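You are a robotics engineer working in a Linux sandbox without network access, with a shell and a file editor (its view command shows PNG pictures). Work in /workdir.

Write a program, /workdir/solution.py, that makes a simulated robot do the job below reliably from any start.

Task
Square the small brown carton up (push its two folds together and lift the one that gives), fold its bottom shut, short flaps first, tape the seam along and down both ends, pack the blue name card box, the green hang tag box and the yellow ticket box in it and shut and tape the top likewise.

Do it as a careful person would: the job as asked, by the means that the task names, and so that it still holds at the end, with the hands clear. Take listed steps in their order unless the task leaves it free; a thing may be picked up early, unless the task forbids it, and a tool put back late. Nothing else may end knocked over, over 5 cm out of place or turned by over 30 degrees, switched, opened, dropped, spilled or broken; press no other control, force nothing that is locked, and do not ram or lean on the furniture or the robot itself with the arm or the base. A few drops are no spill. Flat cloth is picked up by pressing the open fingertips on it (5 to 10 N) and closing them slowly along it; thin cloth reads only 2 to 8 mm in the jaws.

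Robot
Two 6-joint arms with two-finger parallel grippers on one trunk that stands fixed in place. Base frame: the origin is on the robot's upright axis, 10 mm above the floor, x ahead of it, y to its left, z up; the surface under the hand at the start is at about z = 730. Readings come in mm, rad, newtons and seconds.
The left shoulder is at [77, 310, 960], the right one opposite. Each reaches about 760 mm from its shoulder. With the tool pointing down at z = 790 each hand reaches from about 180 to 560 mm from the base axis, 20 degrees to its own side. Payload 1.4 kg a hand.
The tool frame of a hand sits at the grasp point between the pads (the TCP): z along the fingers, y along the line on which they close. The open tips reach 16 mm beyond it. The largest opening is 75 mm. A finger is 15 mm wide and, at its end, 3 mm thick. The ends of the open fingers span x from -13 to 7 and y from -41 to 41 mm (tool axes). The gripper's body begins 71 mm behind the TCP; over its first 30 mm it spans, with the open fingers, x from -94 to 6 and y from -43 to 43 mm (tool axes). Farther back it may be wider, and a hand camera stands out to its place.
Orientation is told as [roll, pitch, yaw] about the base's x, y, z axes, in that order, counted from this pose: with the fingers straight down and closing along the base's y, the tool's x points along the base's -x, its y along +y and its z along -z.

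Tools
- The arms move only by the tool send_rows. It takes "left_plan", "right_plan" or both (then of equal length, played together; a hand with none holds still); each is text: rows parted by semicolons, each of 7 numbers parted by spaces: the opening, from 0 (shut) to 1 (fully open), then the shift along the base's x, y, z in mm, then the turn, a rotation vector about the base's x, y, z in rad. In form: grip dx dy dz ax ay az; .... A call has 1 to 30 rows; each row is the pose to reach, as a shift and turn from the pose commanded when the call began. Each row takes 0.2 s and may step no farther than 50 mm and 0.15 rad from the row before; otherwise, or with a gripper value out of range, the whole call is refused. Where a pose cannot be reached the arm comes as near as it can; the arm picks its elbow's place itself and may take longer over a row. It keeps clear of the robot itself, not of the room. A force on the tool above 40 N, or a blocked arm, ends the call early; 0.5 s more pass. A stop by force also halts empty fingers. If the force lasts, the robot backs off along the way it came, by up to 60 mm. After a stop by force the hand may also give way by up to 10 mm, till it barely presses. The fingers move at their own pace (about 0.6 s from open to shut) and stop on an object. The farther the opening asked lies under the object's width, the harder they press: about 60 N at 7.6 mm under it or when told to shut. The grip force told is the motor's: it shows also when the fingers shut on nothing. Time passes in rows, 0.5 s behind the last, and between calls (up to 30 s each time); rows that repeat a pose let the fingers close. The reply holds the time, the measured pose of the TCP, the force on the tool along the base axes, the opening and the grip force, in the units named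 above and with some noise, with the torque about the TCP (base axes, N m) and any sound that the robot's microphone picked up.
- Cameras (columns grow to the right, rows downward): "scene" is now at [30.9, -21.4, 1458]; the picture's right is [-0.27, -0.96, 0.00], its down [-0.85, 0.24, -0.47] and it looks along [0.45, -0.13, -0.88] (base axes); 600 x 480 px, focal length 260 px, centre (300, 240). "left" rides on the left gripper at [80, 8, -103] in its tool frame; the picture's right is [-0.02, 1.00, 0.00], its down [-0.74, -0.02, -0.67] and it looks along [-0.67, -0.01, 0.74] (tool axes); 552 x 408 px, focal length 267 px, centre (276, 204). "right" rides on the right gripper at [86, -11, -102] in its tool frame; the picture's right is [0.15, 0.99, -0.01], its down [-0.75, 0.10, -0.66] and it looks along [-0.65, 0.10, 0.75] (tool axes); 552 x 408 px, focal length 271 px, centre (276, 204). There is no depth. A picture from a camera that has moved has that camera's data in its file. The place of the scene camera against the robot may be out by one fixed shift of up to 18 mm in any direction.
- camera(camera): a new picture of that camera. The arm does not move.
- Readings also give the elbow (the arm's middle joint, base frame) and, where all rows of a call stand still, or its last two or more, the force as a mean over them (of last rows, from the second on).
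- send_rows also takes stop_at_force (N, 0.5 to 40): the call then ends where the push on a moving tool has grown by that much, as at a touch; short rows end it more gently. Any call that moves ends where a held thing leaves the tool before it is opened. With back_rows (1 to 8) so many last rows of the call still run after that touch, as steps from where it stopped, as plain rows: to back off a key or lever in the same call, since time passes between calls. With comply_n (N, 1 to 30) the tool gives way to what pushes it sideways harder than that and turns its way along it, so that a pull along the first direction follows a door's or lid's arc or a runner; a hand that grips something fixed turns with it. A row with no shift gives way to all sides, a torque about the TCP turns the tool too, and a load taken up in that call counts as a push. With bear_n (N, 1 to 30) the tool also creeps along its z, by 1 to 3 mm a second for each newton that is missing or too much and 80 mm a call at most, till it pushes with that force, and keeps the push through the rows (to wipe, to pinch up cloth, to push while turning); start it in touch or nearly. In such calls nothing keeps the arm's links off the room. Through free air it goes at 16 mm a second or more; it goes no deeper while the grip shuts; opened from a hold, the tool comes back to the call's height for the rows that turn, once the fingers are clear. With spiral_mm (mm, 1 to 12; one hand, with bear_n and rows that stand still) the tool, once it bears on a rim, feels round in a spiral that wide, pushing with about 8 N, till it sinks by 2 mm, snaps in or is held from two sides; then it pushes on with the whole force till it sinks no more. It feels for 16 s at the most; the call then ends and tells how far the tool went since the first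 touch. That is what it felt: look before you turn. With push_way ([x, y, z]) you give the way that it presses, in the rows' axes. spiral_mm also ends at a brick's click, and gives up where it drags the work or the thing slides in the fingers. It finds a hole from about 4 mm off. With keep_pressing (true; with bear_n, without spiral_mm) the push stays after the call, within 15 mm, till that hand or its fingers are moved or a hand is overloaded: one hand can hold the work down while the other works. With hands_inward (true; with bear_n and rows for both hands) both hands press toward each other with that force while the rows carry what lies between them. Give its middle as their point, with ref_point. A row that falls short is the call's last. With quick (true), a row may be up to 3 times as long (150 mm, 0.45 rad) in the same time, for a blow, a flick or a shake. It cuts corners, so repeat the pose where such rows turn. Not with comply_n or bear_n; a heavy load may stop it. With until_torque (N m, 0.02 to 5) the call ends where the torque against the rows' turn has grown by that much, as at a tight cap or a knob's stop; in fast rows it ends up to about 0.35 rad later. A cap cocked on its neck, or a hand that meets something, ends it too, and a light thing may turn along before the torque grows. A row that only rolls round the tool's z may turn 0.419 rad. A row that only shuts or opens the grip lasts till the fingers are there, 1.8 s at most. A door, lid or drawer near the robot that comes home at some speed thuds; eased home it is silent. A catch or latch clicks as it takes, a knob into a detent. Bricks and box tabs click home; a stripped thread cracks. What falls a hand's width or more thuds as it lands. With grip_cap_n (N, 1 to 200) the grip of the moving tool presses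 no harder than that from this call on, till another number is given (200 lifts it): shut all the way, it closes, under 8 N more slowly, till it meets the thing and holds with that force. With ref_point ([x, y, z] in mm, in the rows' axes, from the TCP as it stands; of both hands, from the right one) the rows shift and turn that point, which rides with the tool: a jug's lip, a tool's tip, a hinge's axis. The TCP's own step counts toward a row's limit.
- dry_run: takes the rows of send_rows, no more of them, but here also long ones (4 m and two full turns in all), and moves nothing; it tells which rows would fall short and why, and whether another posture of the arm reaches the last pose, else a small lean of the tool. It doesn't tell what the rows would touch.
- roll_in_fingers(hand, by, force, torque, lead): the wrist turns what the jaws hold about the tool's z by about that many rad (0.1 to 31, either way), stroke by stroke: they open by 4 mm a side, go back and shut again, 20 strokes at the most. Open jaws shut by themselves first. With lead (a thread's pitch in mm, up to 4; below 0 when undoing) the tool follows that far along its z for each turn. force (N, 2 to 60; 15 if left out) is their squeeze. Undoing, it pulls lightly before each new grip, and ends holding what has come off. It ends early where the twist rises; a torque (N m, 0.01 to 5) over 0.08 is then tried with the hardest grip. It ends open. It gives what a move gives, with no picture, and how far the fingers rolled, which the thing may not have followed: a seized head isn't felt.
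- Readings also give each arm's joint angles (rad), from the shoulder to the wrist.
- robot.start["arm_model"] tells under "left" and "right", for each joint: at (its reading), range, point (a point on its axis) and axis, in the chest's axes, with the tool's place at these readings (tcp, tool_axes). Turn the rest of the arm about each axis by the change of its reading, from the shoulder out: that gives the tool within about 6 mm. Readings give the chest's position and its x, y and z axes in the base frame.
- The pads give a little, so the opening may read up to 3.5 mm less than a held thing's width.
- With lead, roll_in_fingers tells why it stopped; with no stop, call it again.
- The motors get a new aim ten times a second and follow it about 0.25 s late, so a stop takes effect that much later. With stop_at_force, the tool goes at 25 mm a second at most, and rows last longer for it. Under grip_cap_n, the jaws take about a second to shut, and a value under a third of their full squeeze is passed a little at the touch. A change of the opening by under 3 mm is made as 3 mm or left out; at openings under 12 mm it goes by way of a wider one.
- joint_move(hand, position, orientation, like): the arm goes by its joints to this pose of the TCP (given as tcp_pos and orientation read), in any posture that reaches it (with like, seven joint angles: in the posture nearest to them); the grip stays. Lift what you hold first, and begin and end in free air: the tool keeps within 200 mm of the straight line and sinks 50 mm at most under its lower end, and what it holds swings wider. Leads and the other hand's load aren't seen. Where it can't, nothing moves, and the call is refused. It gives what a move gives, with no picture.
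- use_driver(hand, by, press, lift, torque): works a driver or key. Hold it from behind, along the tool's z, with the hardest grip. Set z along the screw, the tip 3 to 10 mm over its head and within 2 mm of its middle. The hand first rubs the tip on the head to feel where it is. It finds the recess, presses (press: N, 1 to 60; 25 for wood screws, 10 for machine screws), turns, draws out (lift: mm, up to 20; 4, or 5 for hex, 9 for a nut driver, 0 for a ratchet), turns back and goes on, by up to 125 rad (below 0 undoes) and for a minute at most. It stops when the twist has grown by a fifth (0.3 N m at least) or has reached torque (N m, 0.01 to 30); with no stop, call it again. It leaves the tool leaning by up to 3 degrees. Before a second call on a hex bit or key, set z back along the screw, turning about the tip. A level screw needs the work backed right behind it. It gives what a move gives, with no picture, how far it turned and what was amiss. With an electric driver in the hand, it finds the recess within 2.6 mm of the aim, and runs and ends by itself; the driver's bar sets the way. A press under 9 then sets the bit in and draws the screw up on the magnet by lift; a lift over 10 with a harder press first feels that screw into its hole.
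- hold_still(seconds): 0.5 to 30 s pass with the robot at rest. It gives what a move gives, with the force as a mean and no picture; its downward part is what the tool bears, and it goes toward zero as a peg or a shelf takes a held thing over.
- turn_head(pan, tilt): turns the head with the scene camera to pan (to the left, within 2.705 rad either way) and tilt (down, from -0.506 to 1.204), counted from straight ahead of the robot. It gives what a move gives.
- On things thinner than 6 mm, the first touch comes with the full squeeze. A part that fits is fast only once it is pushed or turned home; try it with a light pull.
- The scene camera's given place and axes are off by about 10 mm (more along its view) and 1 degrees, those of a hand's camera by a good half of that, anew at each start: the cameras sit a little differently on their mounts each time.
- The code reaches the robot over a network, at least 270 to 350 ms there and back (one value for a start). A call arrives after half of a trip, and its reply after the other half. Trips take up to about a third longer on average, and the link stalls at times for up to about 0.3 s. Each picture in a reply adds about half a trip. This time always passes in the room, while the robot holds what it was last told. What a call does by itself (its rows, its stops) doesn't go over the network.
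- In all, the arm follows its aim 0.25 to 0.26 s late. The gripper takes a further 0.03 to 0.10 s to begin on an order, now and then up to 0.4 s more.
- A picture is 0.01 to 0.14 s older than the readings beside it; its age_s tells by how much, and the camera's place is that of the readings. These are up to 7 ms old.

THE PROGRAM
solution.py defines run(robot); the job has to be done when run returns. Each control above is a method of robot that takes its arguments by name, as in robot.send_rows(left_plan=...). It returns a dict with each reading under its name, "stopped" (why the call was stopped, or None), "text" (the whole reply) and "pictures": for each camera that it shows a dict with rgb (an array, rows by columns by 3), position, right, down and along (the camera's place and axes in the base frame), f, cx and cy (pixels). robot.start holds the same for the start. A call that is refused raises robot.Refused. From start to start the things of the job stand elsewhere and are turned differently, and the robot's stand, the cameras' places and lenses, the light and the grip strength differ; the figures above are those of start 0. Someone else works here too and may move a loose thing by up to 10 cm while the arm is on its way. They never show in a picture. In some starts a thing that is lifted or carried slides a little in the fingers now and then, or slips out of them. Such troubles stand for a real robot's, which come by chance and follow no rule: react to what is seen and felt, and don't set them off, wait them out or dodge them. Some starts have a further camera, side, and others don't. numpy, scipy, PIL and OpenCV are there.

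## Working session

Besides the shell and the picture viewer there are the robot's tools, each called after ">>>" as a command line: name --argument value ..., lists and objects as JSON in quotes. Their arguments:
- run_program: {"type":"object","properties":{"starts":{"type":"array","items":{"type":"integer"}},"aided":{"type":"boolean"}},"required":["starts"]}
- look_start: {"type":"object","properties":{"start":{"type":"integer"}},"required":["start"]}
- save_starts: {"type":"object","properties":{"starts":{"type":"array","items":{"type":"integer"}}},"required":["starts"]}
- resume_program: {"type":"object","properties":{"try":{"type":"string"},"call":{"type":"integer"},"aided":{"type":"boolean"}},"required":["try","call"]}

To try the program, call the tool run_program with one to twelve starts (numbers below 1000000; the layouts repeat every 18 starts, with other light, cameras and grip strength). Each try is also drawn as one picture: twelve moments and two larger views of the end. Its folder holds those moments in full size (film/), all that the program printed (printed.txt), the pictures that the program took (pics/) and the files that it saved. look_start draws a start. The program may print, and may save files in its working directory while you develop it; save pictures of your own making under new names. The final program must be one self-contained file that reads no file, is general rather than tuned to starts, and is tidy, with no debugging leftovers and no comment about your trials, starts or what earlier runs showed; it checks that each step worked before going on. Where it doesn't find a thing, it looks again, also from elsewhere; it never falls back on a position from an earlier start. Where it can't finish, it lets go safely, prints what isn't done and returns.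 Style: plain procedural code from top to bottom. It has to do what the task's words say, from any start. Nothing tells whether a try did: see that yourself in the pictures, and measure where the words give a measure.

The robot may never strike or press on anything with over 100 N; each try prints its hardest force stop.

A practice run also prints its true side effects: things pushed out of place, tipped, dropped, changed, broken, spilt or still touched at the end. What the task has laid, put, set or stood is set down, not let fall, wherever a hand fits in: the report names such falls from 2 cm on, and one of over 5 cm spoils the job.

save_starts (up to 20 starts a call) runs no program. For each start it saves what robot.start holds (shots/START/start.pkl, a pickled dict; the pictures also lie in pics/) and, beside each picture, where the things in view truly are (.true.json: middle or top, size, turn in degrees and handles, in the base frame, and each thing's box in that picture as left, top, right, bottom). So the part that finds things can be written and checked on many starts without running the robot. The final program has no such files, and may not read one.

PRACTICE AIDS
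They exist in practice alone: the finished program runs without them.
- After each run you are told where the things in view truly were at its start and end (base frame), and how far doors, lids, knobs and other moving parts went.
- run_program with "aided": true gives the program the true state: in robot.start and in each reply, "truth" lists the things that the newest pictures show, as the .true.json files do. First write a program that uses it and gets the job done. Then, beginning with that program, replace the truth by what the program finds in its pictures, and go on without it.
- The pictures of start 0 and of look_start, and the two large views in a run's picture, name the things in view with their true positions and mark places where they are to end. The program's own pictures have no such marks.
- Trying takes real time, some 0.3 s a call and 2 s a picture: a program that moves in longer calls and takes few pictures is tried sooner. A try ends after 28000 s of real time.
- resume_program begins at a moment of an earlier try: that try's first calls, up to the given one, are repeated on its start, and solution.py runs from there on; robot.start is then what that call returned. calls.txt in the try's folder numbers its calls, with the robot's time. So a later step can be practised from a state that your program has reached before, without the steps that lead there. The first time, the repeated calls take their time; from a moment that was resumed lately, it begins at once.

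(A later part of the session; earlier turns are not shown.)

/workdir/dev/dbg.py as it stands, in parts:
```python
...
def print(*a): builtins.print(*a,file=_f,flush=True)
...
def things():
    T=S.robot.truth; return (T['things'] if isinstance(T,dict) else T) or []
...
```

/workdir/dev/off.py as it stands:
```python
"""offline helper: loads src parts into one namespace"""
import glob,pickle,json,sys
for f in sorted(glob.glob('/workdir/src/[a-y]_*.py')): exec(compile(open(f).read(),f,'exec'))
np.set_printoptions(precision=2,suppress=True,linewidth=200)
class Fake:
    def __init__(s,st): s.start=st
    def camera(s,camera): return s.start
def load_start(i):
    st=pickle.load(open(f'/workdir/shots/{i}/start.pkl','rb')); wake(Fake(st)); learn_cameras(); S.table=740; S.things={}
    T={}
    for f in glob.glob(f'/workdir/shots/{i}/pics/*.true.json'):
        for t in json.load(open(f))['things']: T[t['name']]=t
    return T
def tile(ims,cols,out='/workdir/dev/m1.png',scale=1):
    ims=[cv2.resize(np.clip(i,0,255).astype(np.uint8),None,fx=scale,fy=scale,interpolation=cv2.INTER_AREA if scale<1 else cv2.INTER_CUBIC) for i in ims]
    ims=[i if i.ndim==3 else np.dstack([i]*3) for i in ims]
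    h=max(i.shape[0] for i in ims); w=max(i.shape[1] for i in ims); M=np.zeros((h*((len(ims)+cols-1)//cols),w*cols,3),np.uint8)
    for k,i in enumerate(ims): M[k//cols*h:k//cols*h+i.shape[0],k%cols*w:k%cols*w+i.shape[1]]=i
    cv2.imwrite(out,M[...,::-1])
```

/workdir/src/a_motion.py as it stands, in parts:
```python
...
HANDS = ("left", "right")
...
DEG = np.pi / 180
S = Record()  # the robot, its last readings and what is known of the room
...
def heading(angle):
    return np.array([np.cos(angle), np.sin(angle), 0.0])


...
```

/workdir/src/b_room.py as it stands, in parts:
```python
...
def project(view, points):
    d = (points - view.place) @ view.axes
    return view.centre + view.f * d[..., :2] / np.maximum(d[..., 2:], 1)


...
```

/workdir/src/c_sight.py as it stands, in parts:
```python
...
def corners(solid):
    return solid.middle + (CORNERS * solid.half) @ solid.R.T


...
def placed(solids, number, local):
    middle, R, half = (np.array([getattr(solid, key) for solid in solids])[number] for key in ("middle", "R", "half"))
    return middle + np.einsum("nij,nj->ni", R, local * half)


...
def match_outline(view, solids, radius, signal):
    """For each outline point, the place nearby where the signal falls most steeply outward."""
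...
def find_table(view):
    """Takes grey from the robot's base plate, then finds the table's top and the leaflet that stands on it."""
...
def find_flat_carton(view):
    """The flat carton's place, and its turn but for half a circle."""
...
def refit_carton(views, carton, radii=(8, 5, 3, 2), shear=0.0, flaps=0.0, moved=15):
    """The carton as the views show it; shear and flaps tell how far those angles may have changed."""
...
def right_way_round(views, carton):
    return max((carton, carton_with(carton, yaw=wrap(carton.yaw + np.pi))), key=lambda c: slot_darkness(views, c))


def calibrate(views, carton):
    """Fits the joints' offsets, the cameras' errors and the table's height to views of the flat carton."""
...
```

```bash
cd /workdir
cat >> dev/off.py <<'E'
def draw(im,v,solids,col=(255,0,0),k=1):
    for s in solids:
        cv2.polylines(im,[cv2.convexHull(np.round(((project(v,corners(s))+0.5)*k-0.5)*16).astype(np.int32))],True,col,1,cv2.LINE_AA,4)
def load_views(d):
    load_start(0); V,T,S.camera=pickle.load(open(d+'/views.pkl','rb'))
    for _,v in V: v.rgb=v.rgb.astype(np.float32)
    return V,T
E
cat > dev/t3.py <<'E'
exec(open('/workdir/dev/off.py').read())
import time
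for n,d in enumerate(sys.argv[1:]):
    V,T=load_views(d); v=V[0][1]; find_table(v); c=find_flat_carton(v); c,sh=refit_carton([v],c); c=right_way_round([v],c)
    vs=[v for t,v in V if t in('scene','cal')]; t=time.time(); sh=calibrate(vs,c)
    tc=np.array(T['small brown carton back wall']['centre'])-70*heading(T['small brown carton inside']['yaw']*DEG)
    print(d,'%.1fs share %.2f'%(time.time()-t,sh),'table',round(S.table,1),T['blue name card box']['foot_top_z'][0],(S.carton.place-tc)[:2],round(S.carton.yaw/DEG,1),T['small brown carton inside']['yaw'])
    for h in HANDS: print('  ',S.arm[h].offset/DEG,S.arm[h].shift,S.camera[h].error/[1,1,1,DEG,DEG,DEG])
    print('  ',S.camera['scene'].error/[1,1,1,DEG,DEG,DEG]); ims=[]; o=[]; R={}
    for v in vs:
        m=match_outline(v,S.things['carton'],3,warmth); r=np.sum((project(v,placed(S.things['carton'],m.number,m.local))-m.pixels)*m.normals,1); o.append('%d/%d %.2f+-%.2f'%(len(r),m.expected,np.median(r),1.5*np.median(np.abs(r-np.median(r)))))
        for a,b,e in zip(m.number,m.local,r): R.setdefault((int(a),*(b==1)*1-(b==-1)),[]).append(e)
        im=v.rgb.astype(np.uint8).copy()
        for p in m.pixels: cv2.circle(im,tuple(np.round(p).astype(int)),1,(255,0,0),-1)
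        ims.append(im)
    print('  ',*o,sep=' | ')
    if n==0: tile(ims,5,scale=0.56)
    print('  ',*['%d%s:%.1f'%(k[0],''.join('0+-'[i] for i in k[1:]),np.median(e)) for k,e in sorted(R.items()) if len(e)>25])
E
python3 dev/t3.py runs/017_start{5,1,3,14}
```

```text
runs/017_start5 1.7s share 0.54 table 736.9 736.0 [2.32 1.49] -49.7 -49.0
   [ 0.42 -0.44 -0.1   0.54 -0.73  1.72] [ 3.7   4.54 -0.75] [-0.27 -1.76  1.48  0.86 -0.42 -0.24]
   [-0.13  0.17  0.38 -4.82 -0.57  2.83] [-8.17  1.05  6.33] [ 4.7  -4.42  0.83 -0.15 -0.49 -0.45]
   [ 4.5  -2.19 12.68  0.08  0.52 -0.01]
   | 312/351 -0.13+-0.36 | 90/163 0.18+-0.37 | 87/117 -0.00+-0.25 | 94/145 0.14+-0.37 | 129/183 -0.41+-0.32 | 122/218 0.06+-0.25 | 106/143 -0.18+-0.46 | 130/214 -0.05+-0.47 | 78/113 0.23+-0.28 | 70/89 0.27+-0.55 | 95/146 -0.21+-0.39 | 83/129 -0.12+-0.58 | 85/128 0.00+-0.13 | 80/91 0.06+-0.19 | 107/162 -0.34+-0.38
   0--0:-0.1 10-+:0.0 10++:-0.1 2-+0:0.5 20-+:-0.1 20++:-0.4 6--0:0.1 7--0:-0.1 70-+:-0.1 70++:-0.3 8-+0:0.4 80++:-0.0 9+-0:-0.3 100-+:-0.4 10+-0:0.4 10++0:0.1 110++:-0.0 11++0:0.6
runs/017_start1 1.8s share 0.57 table 737.0 732.0 [-9.39  5.43] -73.3 -74.0
   [ 0.07 -0.16 -0.24  1.37  0.9   3.99] [-5.71  1.83  4.5 ] [ 3.76 -1.28  8.63 -0.36  0.15  0.06]
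   [-0.15  0.04  0.19  1.17  1.32 -2.2 ] [2.54 3.91 7.24] [ 1.2  -2.53 -0.66  0.24  0.4   0.25]
   [ 4.6   1.45 23.88 -0.79  0.49 -0.13]
   | 292/325 -0.14+-0.36 | 132/221 0.34+-0.62 | 112/147 0.11+-0.26 | 143/224 0.01+-0.63 | 150/200 -0.16+-0.51 | 112/171 0.01+-0.28 | 113/221 -0.17+-0.48 | 172/224 -0.09+-0.49 | 96/116 0.10+-0.43 | 67/83 0.15+-0.40 | 122/142 -0.07+-0.45 | 78/115 0.09+-0.57 | 121/145 -0.10+-0.35 | 66/83 -0.22+-0.38 | 95/112 0.12+-0.17
   0--0:-0.6 1--0:0.7 10-+:-0.0 10++:-0.2 2-+0:0.5 20-+:-0.4 6--0:-0.0 7--0:-0.2 70-+:-0.3 70++:-0.1 8-+0:0.4 80++:-0.0 9+-0:-0.0 9++0:-0.6 10+-0:0.1 10++0:0.1 110++:-0.0 11+-0:0.0 11++0:0.4
runs/017_start3 1.8s share 0.53 table 740.2 738.0 [-7.51 -5.87] 17.8 18.0
   [ 0.41 -0.16 -0.05  2.67 -1.18 -0.9 ] [ 7.62 -1.97  2.35] [ 2.11  3.06  4.93 -0.48  0.33  0.19]
   [ 0.09 -0.57  0.08  0.01 -0.88 -3.23] [-5.65 -2.44  1.3 ] [-1.89 -1.71 -2.52 -0.17 -0.02 -0.05]
   [-4.43  3.89  5.24 -0.67 -0.18  1.36]
   | 262/339 -0.04+-0.36 | 46/90 -0.23+-0.69 | 52/88 0.04+-0.24 | 77/93 0.06+-0.47 | 118/159 0.13+-0.32 | 51/103 -0.15+-0.17 | 83/104 0.03+-0.26 | 63/90 -0.32+-0.35 | 110/144 0.15+-0.36 | 142/189 0.13+-0.85 | 163/228 -0.23+-0.39 | 69/130 -0.50+-0.87 | 131/200 0.05+-0.66 | 116/170 -0.00+-0.63 | 90/127 0.09+-0.24
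   0--0:0.1 10-+:0.1 10++:-0.0 20++:0.1 6--0:0.2 7--0:0.5 70-+:-0.1 8-+0:0.4 80-+:-0.4 80++:-0.0 9+-0:-0.1 9++0:-0.4 100-+:-0.2 10+-0:0.5 110++:-0.2
runs/017_start14 1.4s share 0.61 table 747.2 748.0 [-4.64 -0.51] -115.1 -115.0
   [ 0.06  0.32 -0.15  2.06  0.85  0.1 ] [ 6.25 -3.31 -0.69] [ 1.64  1.37  1.84 -0.15  0.07 -0.01]
   [-0.09 -0.37  0.47 -2.87  0.29  3.79] [-13.21  -2.27   4.55] [-0.29 -3.02 -7.12  0.26 -0.13  0.03]
   [-2.94 -2.6  17.11 -0.27 -1.08 -0.46]
   | 287/318 -0.08+-0.28 | 79/85 0.03+-0.26 | 55/108 -0.38+-0.52 | 77/106 -0.08+-0.41 | 40/86 0.21+-0.39 | 123/158 0.01+-0.19 | 182/223 -0.19+-0.38 | 123/178 -0.02+-0.56 | 146/183 0.29+-0.43 | 140/200 0.00+-0.51 | 135/193 -0.16+-0.39 | 86/115 0.20+-0.39
   10-+:0.1 10++:-0.0 20-+:-0.0 40-+:-0.5 6--0:0.2 7--0:0.1 70-+:-0.4 70++:0.1 8-+0:0.1 80++:-0.1 9+-0:0.2 10+-0:0.2 110++:0.0 11++0:-0.0
```

View /workdir/dev/m1.png

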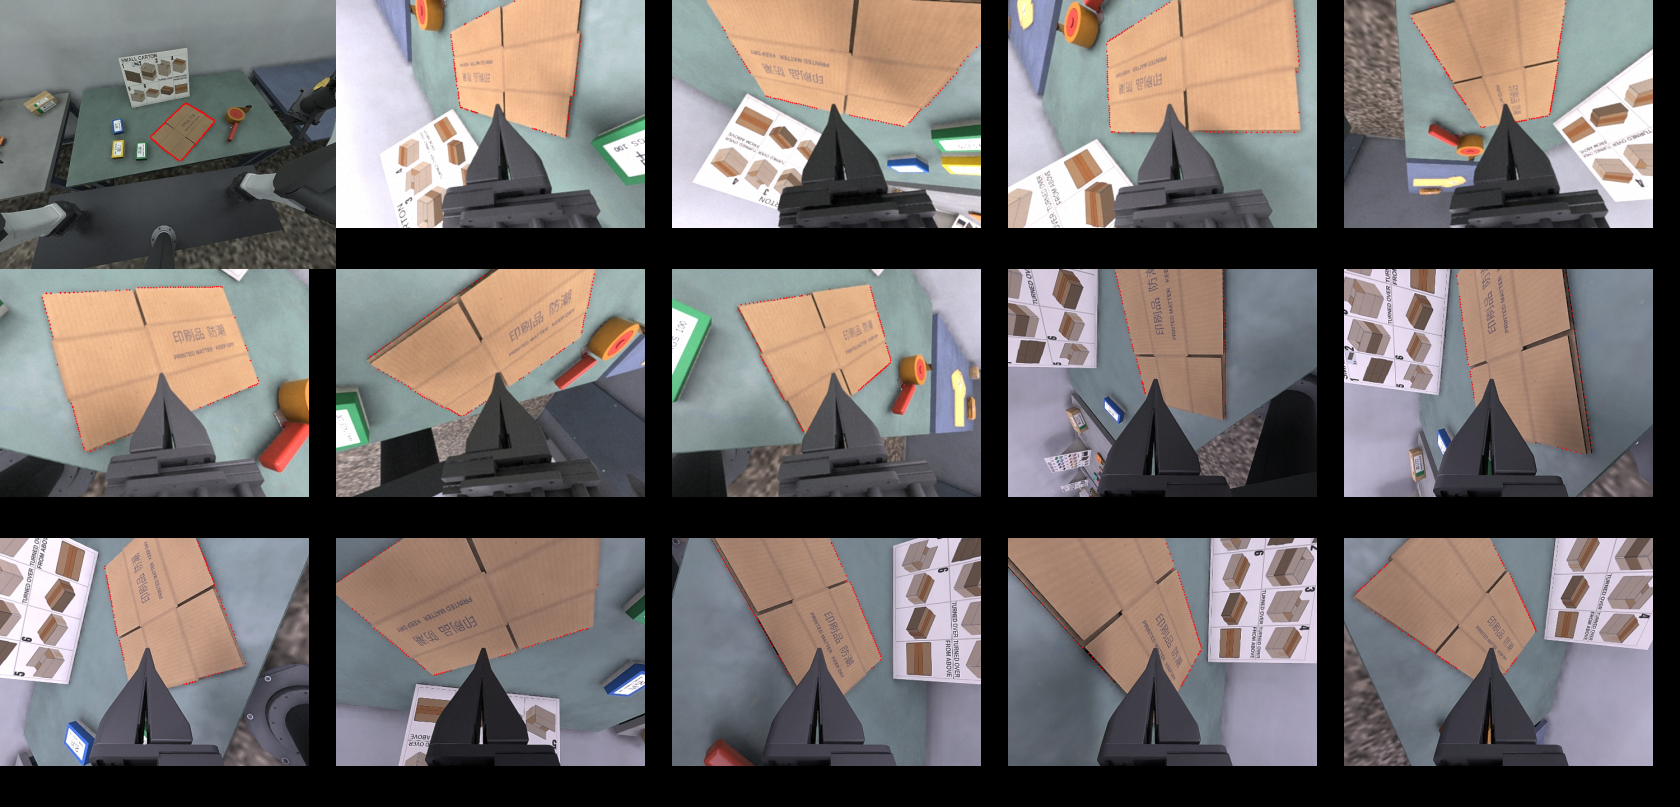

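```bash
cd /workdir && ls -la . src dev && cat src/a_motion.py
```

```text
.:
total 68
drwxr-xr-x  8 agent agent  4096 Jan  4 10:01 .
drwxr-xr-x 22 root  root   4096 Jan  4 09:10 ..
drwxr-xr-x  2 agent agent  4096 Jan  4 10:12 dev
drwxr-xr-x  2 agent agent  4096 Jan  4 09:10 pics
drwxr-xr-x 24 agent agent  4096 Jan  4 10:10 runs
drwxr-xr-x 20 agent agent  4096 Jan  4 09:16 shots
-rw-r--r--  1 agent agent 36071 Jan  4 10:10 solution.py
drwxr-xr-x  2 agent agent  4096 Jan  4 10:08 src
drwxr-xr-x  3 agent agent  4096 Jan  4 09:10 start0

dev:
total 3356
drwxr-xr-x 2 agent agent    4096 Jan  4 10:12 .
drwxr-xr-x 8 agent agent    4096 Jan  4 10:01 ..
-rw-r--r-- 1 agent agent    1042 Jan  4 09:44 aik.py
-rw-r--r-- 1 agent agent    2137 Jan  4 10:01 dbg.py
-rw-r--r-- 1 agent agent     886 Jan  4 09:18 e1.py
-rw-r--r-- 1 agent agent    2315 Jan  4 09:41 e2.py
-rw-r--r-- 1 agent agent    1561 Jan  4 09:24 e3.py
-rw-r--r-- 1 agent agent    3098 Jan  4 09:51 e4.py
-rw-r--r-- 1 agent agent    2696 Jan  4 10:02 e5.py
-rw-r--r-- 1 agent agent     988 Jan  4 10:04 e6.py
-rw-r--r-- 1 agent agent     965 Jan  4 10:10 e7.py
-rw-r--r-- 1 agent agent    1380 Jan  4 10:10 fake.py
-rw-r--r-- 1 agent agent    2268 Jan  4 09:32 fit1.py
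-rw-r--r-- 1 agent agent    1796 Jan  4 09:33 fit2.py
-rw-r--r-- 1 agent agent    1034 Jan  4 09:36 fit3.py
-rw-r--r-- 1 agent agent    1060 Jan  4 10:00 fit4.py
-rw-r--r-- 1 agent agent     925 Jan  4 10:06 fit5.py
-rw-r--r-- 1 agent agent    2389 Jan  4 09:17 kin.py
-rw-r--r-- 1 agent agent 1684976 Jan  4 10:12 m1.png
-rw-r--r-- 1 agent agent 1621826 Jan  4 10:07 m2.png
-rw-r--r-- 1 agent agent     578 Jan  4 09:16 mont.py
-rw-r--r-- 1 agent agent    5354 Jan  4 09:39 mot0.py
-rw-r--r-- 1 agent agent    1492 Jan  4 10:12 off.py
-rw-r--r-- 1 agent agent     847 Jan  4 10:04 plot.py
-rw-r--r-- 1 agent agent    1310 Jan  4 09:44 s1.py
-rwxr-xr-x 1 agent agent     347 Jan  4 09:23 show.sh
-rw-r--r-- 1 agent agent    1152 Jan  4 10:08 t1.py
-rw-r--r-- 1 agent agent     888 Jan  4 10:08 t2.py
-rw-r--r-- 1 agent agent    1504 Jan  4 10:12 t3.py
-rw-r--r-- 1 agent agent     927 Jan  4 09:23 tops.py

src:
total 44
drwxr-xr-x 2 agent agent  4096 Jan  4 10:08 .
drwxr-xr-x 8 agent agent  4096 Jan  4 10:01 ..
-rw-r--r-- 1 agent agent 10808 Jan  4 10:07 a_motion.py
-rw-r--r-- 1 agent agent  8177 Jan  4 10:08 b_room.py
-rw-r--r-- 1 agent agent 13984 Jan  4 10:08 c_sight.py
from types import SimpleNamespace as Record

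import cv2
import numpy as np
from scipy import ndimage
from scipy.optimize import least_squares
from scipy.spatial.transform import Rotation

# Lengths are in mm, angles in rad and forces in N, in the robot's base frame.
HANDS = ("left", "right")
SIDE = {"left": 1, "right": -1}
X, Y, Z = np.eye(3)
NONE = np.zeros(3)
DEG = np.pi / 180

S = Record()  # the robot, its last readings and what is known of the room


class Failed(Exception):
    """A step did not work and could not be put right."""


# ---------------------------------------------------------------- geometry

def unit(v):
    return np.asarray(v, float) / np.linalg.norm(v)


def cross(a, b):
    return np.array([a[1] * b[2] - a[2] * b[1], a[2] * b[0] - a[0] * b[2], a[0] * b[1] - a[1] * b[0]])


def turn(vector):
    return cv2.Rodrigues(np.asarray(vector, float))[0]


def turn_vector(R):
    return Rotation.from_matrix(R).as_rotvec()


def heading(angle):
    return np.array([np.cos(angle), np.sin(angle), 0.0])


def bearing(v):
    return np.arctan2(v[1], v[0])


def wrap(angle, period=2 * np.pi):
    return (angle + period / 2) % period - period / 2


def tool_axes(along, camera_side):
    """Tool orientation with the fingers along one direction and the camera toward another."""
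    z = unit(along)
    x = unit(camera_side - z * (camera_side @ z))
    return np.column_stack([x, cross(z, x), z])


# ---------------------------------------------------------------- the arms
# Joints: azimuth, shoulder, elbow, wrist pitch, wrist side lean, roll.

LOW = np.array([-2.58, -1.535, 0.30, -1.535, -1.535, -2.059])
HIGH = np.array([2.58, 2.059, 3.054, 1.535, 1.535, 2.059])
STIFFNESS = np.array([80, 80, 80, 10, 10, 10]) * 1000.0
GEAR_GIVE = np.array([0.04, 0.04, 0.04, 0.4, 0.4, 0.4]) * DEG / 1000
FRICTION = np.array([3.7, 3.7, 3.7, 7.5, 7, 6]) / 1000
LOAD_FRICTION = np.array([0, 1.2, 1.2, 1.5, 5, 0]) / 1e6
UPPER_ARM, FOREARM, FOREARM_BEND = 264.0, np.hypot(245, 60), np.arctan2(60, 245)
TOOL_DOWN = np.diag([-1.0, 1.0, -1.0])
TIP = np.array([-3.0, 0.0, 16.0])


def chain(hand, q):
    """TCP, tool axes, and each joint's place and axis."""
    ahead, left = heading(q[0]), heading(q[0] + np.pi / 2)
    root = np.array([60.0, 300.0 * SIDE[hand], 960.0])
    shoulder = root + 20 * ahead
    elbow = shoulder + UPPER_ARM * (np.sin(q[1]) * ahead + np.cos(q[1]) * Z)
    slope = q[1] + q[2] - FOREARM_BEND
    wrist = elbow + FOREARM * (np.sin(slope) * ahead + np.cos(slope) * Z)
    pitch = q[1] + q[2] + q[3]
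    link = np.sin(pitch) * ahead + np.cos(pitch) * Z
    under = np.cos(pitch) * ahead - np.sin(pitch) * Z
    knuckle = wrist + 74 * link
    z = np.cos(q[4]) * link + np.sin(q[4]) * left
    x = np.cos(q[5]) * under + np.sin(q[5]) * cross(z, under)
    return (knuckle + 166.2 * z + 44 * x, np.column_stack([x, cross(z, x), z]),
            np.array([root, shoulder, elbow, wrist, knuckle, knuckle]), np.array([Z, left, left, left, -under, z]))


def joints_for(hand, p, R):
    """The one posture that gives this pose. Beyond reach, the elbow angle comes out below its range."""
    z = R[:, 2]
    w = p - 166.2 * z - 44 * R[:, 0] - [60, 300 * SIDE[hand], 960]
    azimuth = bearing(w)
    ahead, left = heading(azimuth), heading(azimuth + np.pi / 2)
    pitch = wrap(np.arctan2(-z[2], z @ ahead) - 1) + 1
    r, v = w @ ahead - 20 - 74 * np.cos(pitch), w[2] + 74 * np.sin(pitch)
    d = np.clip(np.hypot(r, v), 30, UPPER_ARM + FOREARM - 0.01)
    shoulder = np.arctan2(r, v) - np.arccos((UPPER_ARM ** 2 + d * d - FOREARM ** 2) / (2 * UPPER_ARM * d))
    elbow = np.pi + FOREARM_BEND - np.arccos((UPPER_ARM ** 2 + FOREARM ** 2 - d * d) / (2 * UPPER_ARM * FOREARM))
    under = -np.sin(pitch) * ahead - np.cos(pitch) * Z
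    return np.array([azimuth, shoulder, elbow - max(0, np.hypot(r, v) - d) / 100, pitch + np.pi / 2 - shoulder - elbow,
                     np.arcsin(np.clip(z @ left, -1, 1)), np.arctan2(cross(under, R[:, 0]) @ z, under @ R[:, 0])])


def joint_margin(q):
    return np.minimum(q - LOW, HIGH - q).min()


def torques(links, force, place):
    return np.einsum("ij,ij->i", links[3], np.cross(place - links[2], force))


def own_weight(links):
    p, R, at, _ = links
    masses = ((2, 14.4, (at[1] + at[2]) / 2), (3, 9.6, (at[2] + at[3]) / 2), (4, 4.6, 0.2 * at[3] + 0.8 * at[4]),
              (6, 10.3, at[5] + 63 * R[:, 2]))
    return sum(torques(links, -weight * Z, place) * (np.arange(6) < count) for count, weight, place in masses)


def load_torques(hand, links):
    weight, place = S.arm[hand].load
    return torques(links, -weight * Z, links[0] + links[1] @ place)


def reading_error(hand, q):
    """What the true joint angles have over those that are read."""
    links = chain(hand, q)
    return S.arm[hand].offset + GEAR_GIVE * (own_weight(links) + load_torques(hand, links))


def read_pose(hand):
    return (np.array(S.now[hand + "_tcp_pos"], float),
            Rotation.from_euler("xyz", S.now[hand + "_orientation"]).as_matrix() @ TOOL_DOWN)


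def read_joints(hand):
    return joints_for(hand, *read_pose(hand))


def true_pose(hand, q=None):
    q = read_joints(hand) if q is None else q
    p, R = chain(hand, q + reading_error(hand, q))[:2]
    return p + S.arm[hand].shift, R


def where(hand, point=TIP):
    p, R = true_pose(hand)
    return p + R @ point


def aim(place, R, opening=0.0, push=NONE, point=TIP):
    """A goal for a hand: its point (tool axes) at this place, pushing with this force; opening in mm."""
    return Record(place=np.array(place, float), R=R, opening=opening, push=np.array(push, float), point=point)


def changed(goal, shift=NONE, **values):
    return Record(**{**vars(goal), "place": goal.place + shift, **values})


def posture(hand, goal):
    return joints_for(hand, goal.place - goal.R @ goal.point - S.arm[hand].shift, goal.R)


def reach_margin(hand, goals):
    return min(joint_margin(posture(hand, goal) - S.arm[hand].offset) for goal in goals)


def command_for(hand, goal):
    """The pose to command so that the soft joints come to rest at the goal and push as it says."""
    arm = S.arm[hand]
    q = posture(hand, goal)
    links = chain(hand, q)
    q = q - reading_error(hand, q)
    arm.sense = np.clip(arm.sense + (q - arm.wanted) / 0.003, -1, 1)
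    arm.wanted = q
    effort = torques(links, goal.push, goal.place) - load_torques(hand, links)
    friction = FRICTION + LOAD_FRICTION * np.abs(effort - own_weight(links))
    q = q + effort / STIFFNESS + friction * arm.sense + arm.trim
    return chain(hand, np.clip(q, LOW + 0.01, HIGH - 0.01))[:2]


def play(paths, **options):
    """Sends one goal a row to each hand. Tells whether all rows were played."""
    count = max(len(path) for path in paths.values())
    for first in range(0, count, 30):
        plans, ends = {}, {}
        for hand, path in paths.items():
            p0, R0 = S.arm[hand].command
            rows = []
            for i in range(first, min(first + 30, count)):
                goal = path[min(i, len(path) - 1)]
                p, R = command_for(hand, goal)
                rows.append(np.r_[goal.opening / 75, p - p0, turn_vector(R @ R0.T)])
            plans[hand + "_plan"] = ";".join(" ".join("%.5f" % v for v in row) for row in rows)
            ends[hand] = (p, R), goal
        S.now = S.robot.send_rows(**plans, **options)
        if S.now["stopped"] or "out of reach" in S.now["text"]:
            for hand, (_, goal) in ends.items():
                take_stock(hand, goal)
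            return False
        for hand, (command, goal) in ends.items():
            S.arm[hand].command, S.arm[hand].goal = command, goal
    return True


def take_stock(hand, goal):
    """At the start and after a stop, the arm is commanded to where it stands."""
    arm = S.arm[hand]
    arm.command, arm.wanted, arm.sense = read_pose(hand), read_joints(hand), np.zeros(6)
    arm.goal = aim(where(hand, goal.point), true_pose(hand)[1], goal.opening, point=goal.point)


def between(hand, a, b, part, by_joints):
    if by_joints:
        p, R = chain(hand, (1 - part) * posture(hand, a) + part * posture(hand, b))[:2]
        place = p + S.arm[hand].shift + R @ b.point
    else:
        place = (1 - part) * (a.place + a.R @ (b.point - a.point)) + part * b.place
        R = turn(part * turn_vector(b.R @ a.R.T)) @ a.R
    return aim(place, R, b.opening, (1 - part) * a.push + part * b.push, b.point)


def rows_needed(hand, a, b, step, by_joints):
    """So many rows keep each step within step mm, and its turn and change of force in proportion."""
    goals = [between(hand, a, b, part, by_joints) for part in np.linspace(0, 1, 5)]
    need = 0
    for g, h in zip(goals, goals[1:]):
        shift = max(np.linalg.norm(h.place - g.place), np.linalg.norm(h.place - g.place - (h.R - g.R) @ b.point))
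        angle = np.linalg.norm(turn_vector(h.R @ g.R.T))
        force = np.linalg.norm(h.push - g.push)
        need = max(need, max(shift / step, angle / min(0.09, 0.03 + step / 300)) + force / 2.5)
    return max(1, int(np.ceil(4 * need)))


def move(step=30, by_joints=False, options=None, **goals):
    """Moves one hand, or both in step, through a goal or a list of goals."""
    goals = {hand: goal if isinstance(goal, list) else [goal] for hand, goal in goals.items()}
    paths = {hand: [] for hand in goals}
    last = {hand: S.arm[hand].goal for hand in goals}
    for hand in goals if by_joints else ():
        S.arm[hand].trim = np.zeros(6)
    for stage in zip(*goals.values()):
        stage = dict(zip(goals, stage))
        count = max(rows_needed(hand, last[hand], stage[hand], step, by_joints) for hand in stage)
        for hand in stage:
            paths[hand] += [between(hand, last[hand], stage[hand], (i + 1) / count, by_joints) for i in range(count)]
        last = stage
    return play(paths, **(options or {}))


def settle(*hands, within=1.5, rounds=3):
    """In free air: trims the commands till the readings agree with the goals."""
    for _ in range(rounds):
        off = [h for h in hands if np.linalg.norm(where(h, S.arm[h].goal.point) - S.arm[h].goal.place) > within]
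        if not off:
            return
        for hand in off:
            arm = S.arm[hand]
            error = arm.wanted - read_joints(hand)
            arm.trim = np.clip(arm.trim + 0.6 * error, -0.04, 0.04)
            arm.sense = np.where(np.abs(error) > 0.002, 0.5 * (arm.sense + np.sign(error)), arm.sense)
        play({hand: [S.arm[hand].goal] for hand in off})


def wake(robot):
    S.robot, S.now = robot, robot.start
    S.arm = {hand: Record(offset=np.zeros(6), shift=NONE, trim=np.zeros(6), load=(0.0, NONE), carried=[])
             for hand in HANDS}
    for hand in HANDS:
        take_stock(hand, aim(NONE, TOOL_DOWN, min(75.0, S.now[hand + "_width"])))
```

```bash
cd /workdir && cat src/b_room.py
```

```text
# ---------------------------------------------------------------- keeping clear

# Balls (x, y, z, radius) that cover one finger, less half the opening in y, and the gripper's body.
FINGER = np.array([[-3, 1, 11, 5], [-8, 2, -6, 11], [-14, 6, -30, 18], [-12, 12, -56, 20], [-45, 8, -52, 20],
                   [-78, 6, -60, 16]], float)
GRIPPER = np.array([[-16, 22, -84, 23], [-16, -22, -84, 23], [-72, 22, -84, 23], [-72, -22, -84, 23],
                    [-44, 0, -115, 32], [-44, 0, -150, 32], [-44, 0, -185, 33]], float)


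def balls(hand, q, opening):
    """The arm as balls; the first two are the fingertips."""
    p, R, at, axes = chain(hand, q)
    one = FINGER + [0, opening / 2, 0, 0]
    lens = S.camera[hand].place
    stalk = [np.r_[lens + part * ([-15, 0, -130] - lens), r] for part, r in ((0, 18), (0.3, 10), (0.55, 10), (0.8, 10))]
    tool = np.vstack([np.stack([one, one * [1, -1, 1, 1]], 1).reshape(-1, 4), GRIPPER, stalk])
    forearm = at[2] + 60 * turn(-(np.pi / 2 - FOREARM_BEND) * axes[1]) @ unit(at[3] - at[2])
    arm = [np.r_[at[4] + 55 * axes[4], 38], np.r_[(at[3] + at[4]) / 2 + 30 * axes[4], 35], np.r_[at[2], 55],
           np.r_[forearm, 52], np.r_[at[3], 44]]
    arm += [np.r_[place, 38] for place in np.linspace(forearm, at[3], 7)[1:-1]]
    arm += [np.r_[place, 42] for place in np.linspace(at[1], at[2], 6)]
    return np.vstack([np.c_[p + tool[:, :3] @ R.T, tool[:, 3]], arm]) + np.r_[S.arm[hand].shift, 0]


def block(middle, R, size):
    return Record(middle=np.asarray(middle, float), R=R, half=np.asarray(size, float) / 2)


def distances(points, solid):
    d = np.abs((points - solid.middle) @ solid.R) - solid.half
    return np.linalg.norm(np.maximum(d, 0), axis=-1) + np.minimum(d.max(-1), 0)


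def gap_to(shape, solids):
    return min([(distances(shape[:, :3], solid) - shape[:, 3]).min() for solid in solids], default=1000)


def gap_between(a, b):
    return (np.linalg.norm(a[:, None, :3] - b[:, :3], axis=2) - a[:, None, 3] - b[:, 3]).min()


def other(hand):
    return HANDS[hand == "left"]


def shape_at(hand, goal):
    return balls(hand, posture(hand, goal), goal.opening)


def clearance(hand, q, opening, solids, other_arm):
    shape = balls(hand, q, opening)
    carried = S.arm[hand].carried
    if len(carried):
        p, R = chain(hand, q)[:2]
        shape = np.vstack([shape, np.c_[p + S.arm[hand].shift + carried[:, :3] @ R.T, carried[:, 3]]])
    return min((shape[:, 2] - shape[:, 3]).min() - S.table, gap_to(shape, solids), gap_between(shape, other_arm))


def obstacles():
    return [solid for solids in S.things.values() for solid in solids]


def goal_at(hand, q, opening):
    p, R = chain(hand, q)[:2]
    return aim(p + S.arm[hand].shift + R @ TIP, R, opening)


def route(hand, goal, wanted=25):
    """Postures by way of which the arm swings to the goal clear of everything known."""
    a, b = posture(hand, S.arm[hand].goal), posture(hand, goal)
    solids, other_arm = obstacles(), shape_at(other(hand), S.arm[other(hand)].goal)
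    at_ends = [clearance(hand, q, goal.opening, solids, other_arm) for q in (a, b)]

    def lack(stops, worst):
        found = 0
        for q0, q1 in zip(stops, stops[1:]):
            for q in np.linspace(q0, q1, 2 + int(np.abs((q1 - q0) * [12, 12, 10, 7, 6, 5]).max()))[1:]:
                need = min(wanted, *(gap - 3 + 40 * np.abs(q - end).max() for gap, end in zip(at_ends, (a, b))))
                found = max(found, need - clearance(hand, q, goal.opening, solids, other_arm))
                if found >= worst:
                    return found
        return found

    best, least = [], lack([a, b], 1000)
    chance = np.random.default_rng(0)
    for attempt in range(150):
        if least <= 0:
            break
        raised = np.array([0, -0.25, -0.1, 0, 0, 0]) * chance.uniform(0.3, 1.8)
        vias = [np.clip(a + part * (b - a) + raised + chance.normal(0, 0.05 + attempt / 300, 6), LOW + 0.15, HIGH - 0.15)
                for part in ([0.5] if attempt % 2 == 0 else [0.15, 0.85])]
        found = lack([a, *vias, b], least)
        if found < least:
            best, least = vias, found
    if least > wanted:
        raise Failed(f"the {hand} arm finds no free way")
    return [goal_at(hand, q, goal.opening) for q in best] + [goal]


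def travel(step=36, **goals):
    """Swings the hands to their goals, one after the other."""
    for hand, goal in goals.items():
        for attempt in range(3):
            if move(step, by_joints=True, **{hand: route(hand, goal)}):
                break
        else:
            raise Failed(f"the {hand} arm is held up on its way")


def parked(hand):
    return goal_at(hand, np.array([0.75 * SIDE[hand], -0.2, 1.75, 1.2, 0, 0]), S.arm[hand].goal.opening)


def park(*hands):
    travel(**{hand: parked(hand) for hand in hands})


# ---------------------------------------------------------------- cameras

def picture_axes(picture):
    u, _, v = np.linalg.svd(np.column_stack([picture["right"], picture["down"], picture["along"]]))
    return u @ v


def learn_cameras():
    """Where each hand camera is said to sit on its tool. Each camera has an error, found by calibration."""
    S.camera = {"scene": Record(error=np.zeros(6))}
    for hand in HANDS:
        picture, (p, R) = S.now["pictures"][hand], read_pose(hand)
        S.camera[hand] = Record(place=R.T @ (picture["position"] - p), axes=R.T @ picture_axes(picture),
                                error=np.zeros(6))


def look(name):
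    picture = S.robot.camera(camera=name)["pictures"][name]
    view = Record(name=name, rgb=np.asarray(picture["rgb"], np.float32), f=picture["f"],
                  centre=np.array([picture["cx"], picture["cy"]]) - 0.5,
                  told=(np.array(picture["position"], float), picture_axes(picture)),
                  joints=read_joints(name) if name in HANDS else None,
                  arms=[balls(h, read_joints(h) + S.arm[h].offset, S.now[h + "_width"]) for h in HANDS])
    return located(view)


def located(view):
    """Gives the view its camera's place and axes by the present calibration."""
    camera = S.camera[view.name]
    if view.name in HANDS:
        p, R = true_pose(view.name, view.joints)
        place, axes = p + R @ camera.place, R @ camera.axes
    else:
        place, axes = view.told
    view.place, view.axes = place + axes @ camera.error[:3], axes @ turn(camera.error[3:])
    return view


def project(view, points):
    d = (points - view.place) @ view.axes
    return view.centre + view.f * d[..., :2] / np.maximum(d[..., 2:], 1)


def sample(image, pixels):
    """Values of an image at a 2-D array of pixel positions."""
    return cv2.remap(image, np.ascontiguousarray(pixels, np.float32), None, cv2.INTER_LINEAR,
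                     borderMode=cv2.BORDER_REPLICATE)


def viewpoints(hand, target, count, distances_=(270, 340), least_slope=42 * DEG):
    """Goals, as unlike each other as may be, from which the hand's camera looks down on the target."""
    sight = unit([-0.38, 0, 0.92])
    azimuth = bearing(target - [60, 300 * SIDE[hand], 0])
    solids, other_arm = obstacles(), shape_at(other(hand), S.arm[other(hand)].goal)
    found = []
    for pitch in np.arange(25, 120, 15) * DEG:
        for lean in np.arange(-60, 61, 20) * DEG:
            for roll in np.arange(-100, 101, 25) * DEG:
                R = chain(hand, [azimuth, 0, np.pi / 2, pitch, lean, roll])[1]
                for distance in distances_ if (R @ sight)[2] < -np.sin(least_slope) else ():
                    q = posture(hand, aim(target - distance * R @ sight, R, point=S.camera[hand].place))
                    if joint_margin(q) > 0.12 and clearance(hand, q, 0, solids, other_arm) > 45:
                        found.append(q)
    if not found:
        return []
    found = np.array(found)
    chosen = [found[np.argmin(np.linalg.norm(found - found.mean(0), axis=1))]]
    while len(chosen) < min(count, len(found)):
        apart = np.linalg.norm((found[:, None] - chosen) * [1, 1, 1, 1, 1.3, 0.6], axis=2).min(1)
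        chosen.append(found[apart.argmax()])
    return [goal_at(hand, q, 0) for q in sorted(chosen, key=lambda q: q[5] + 0.5 * q[4])]
```

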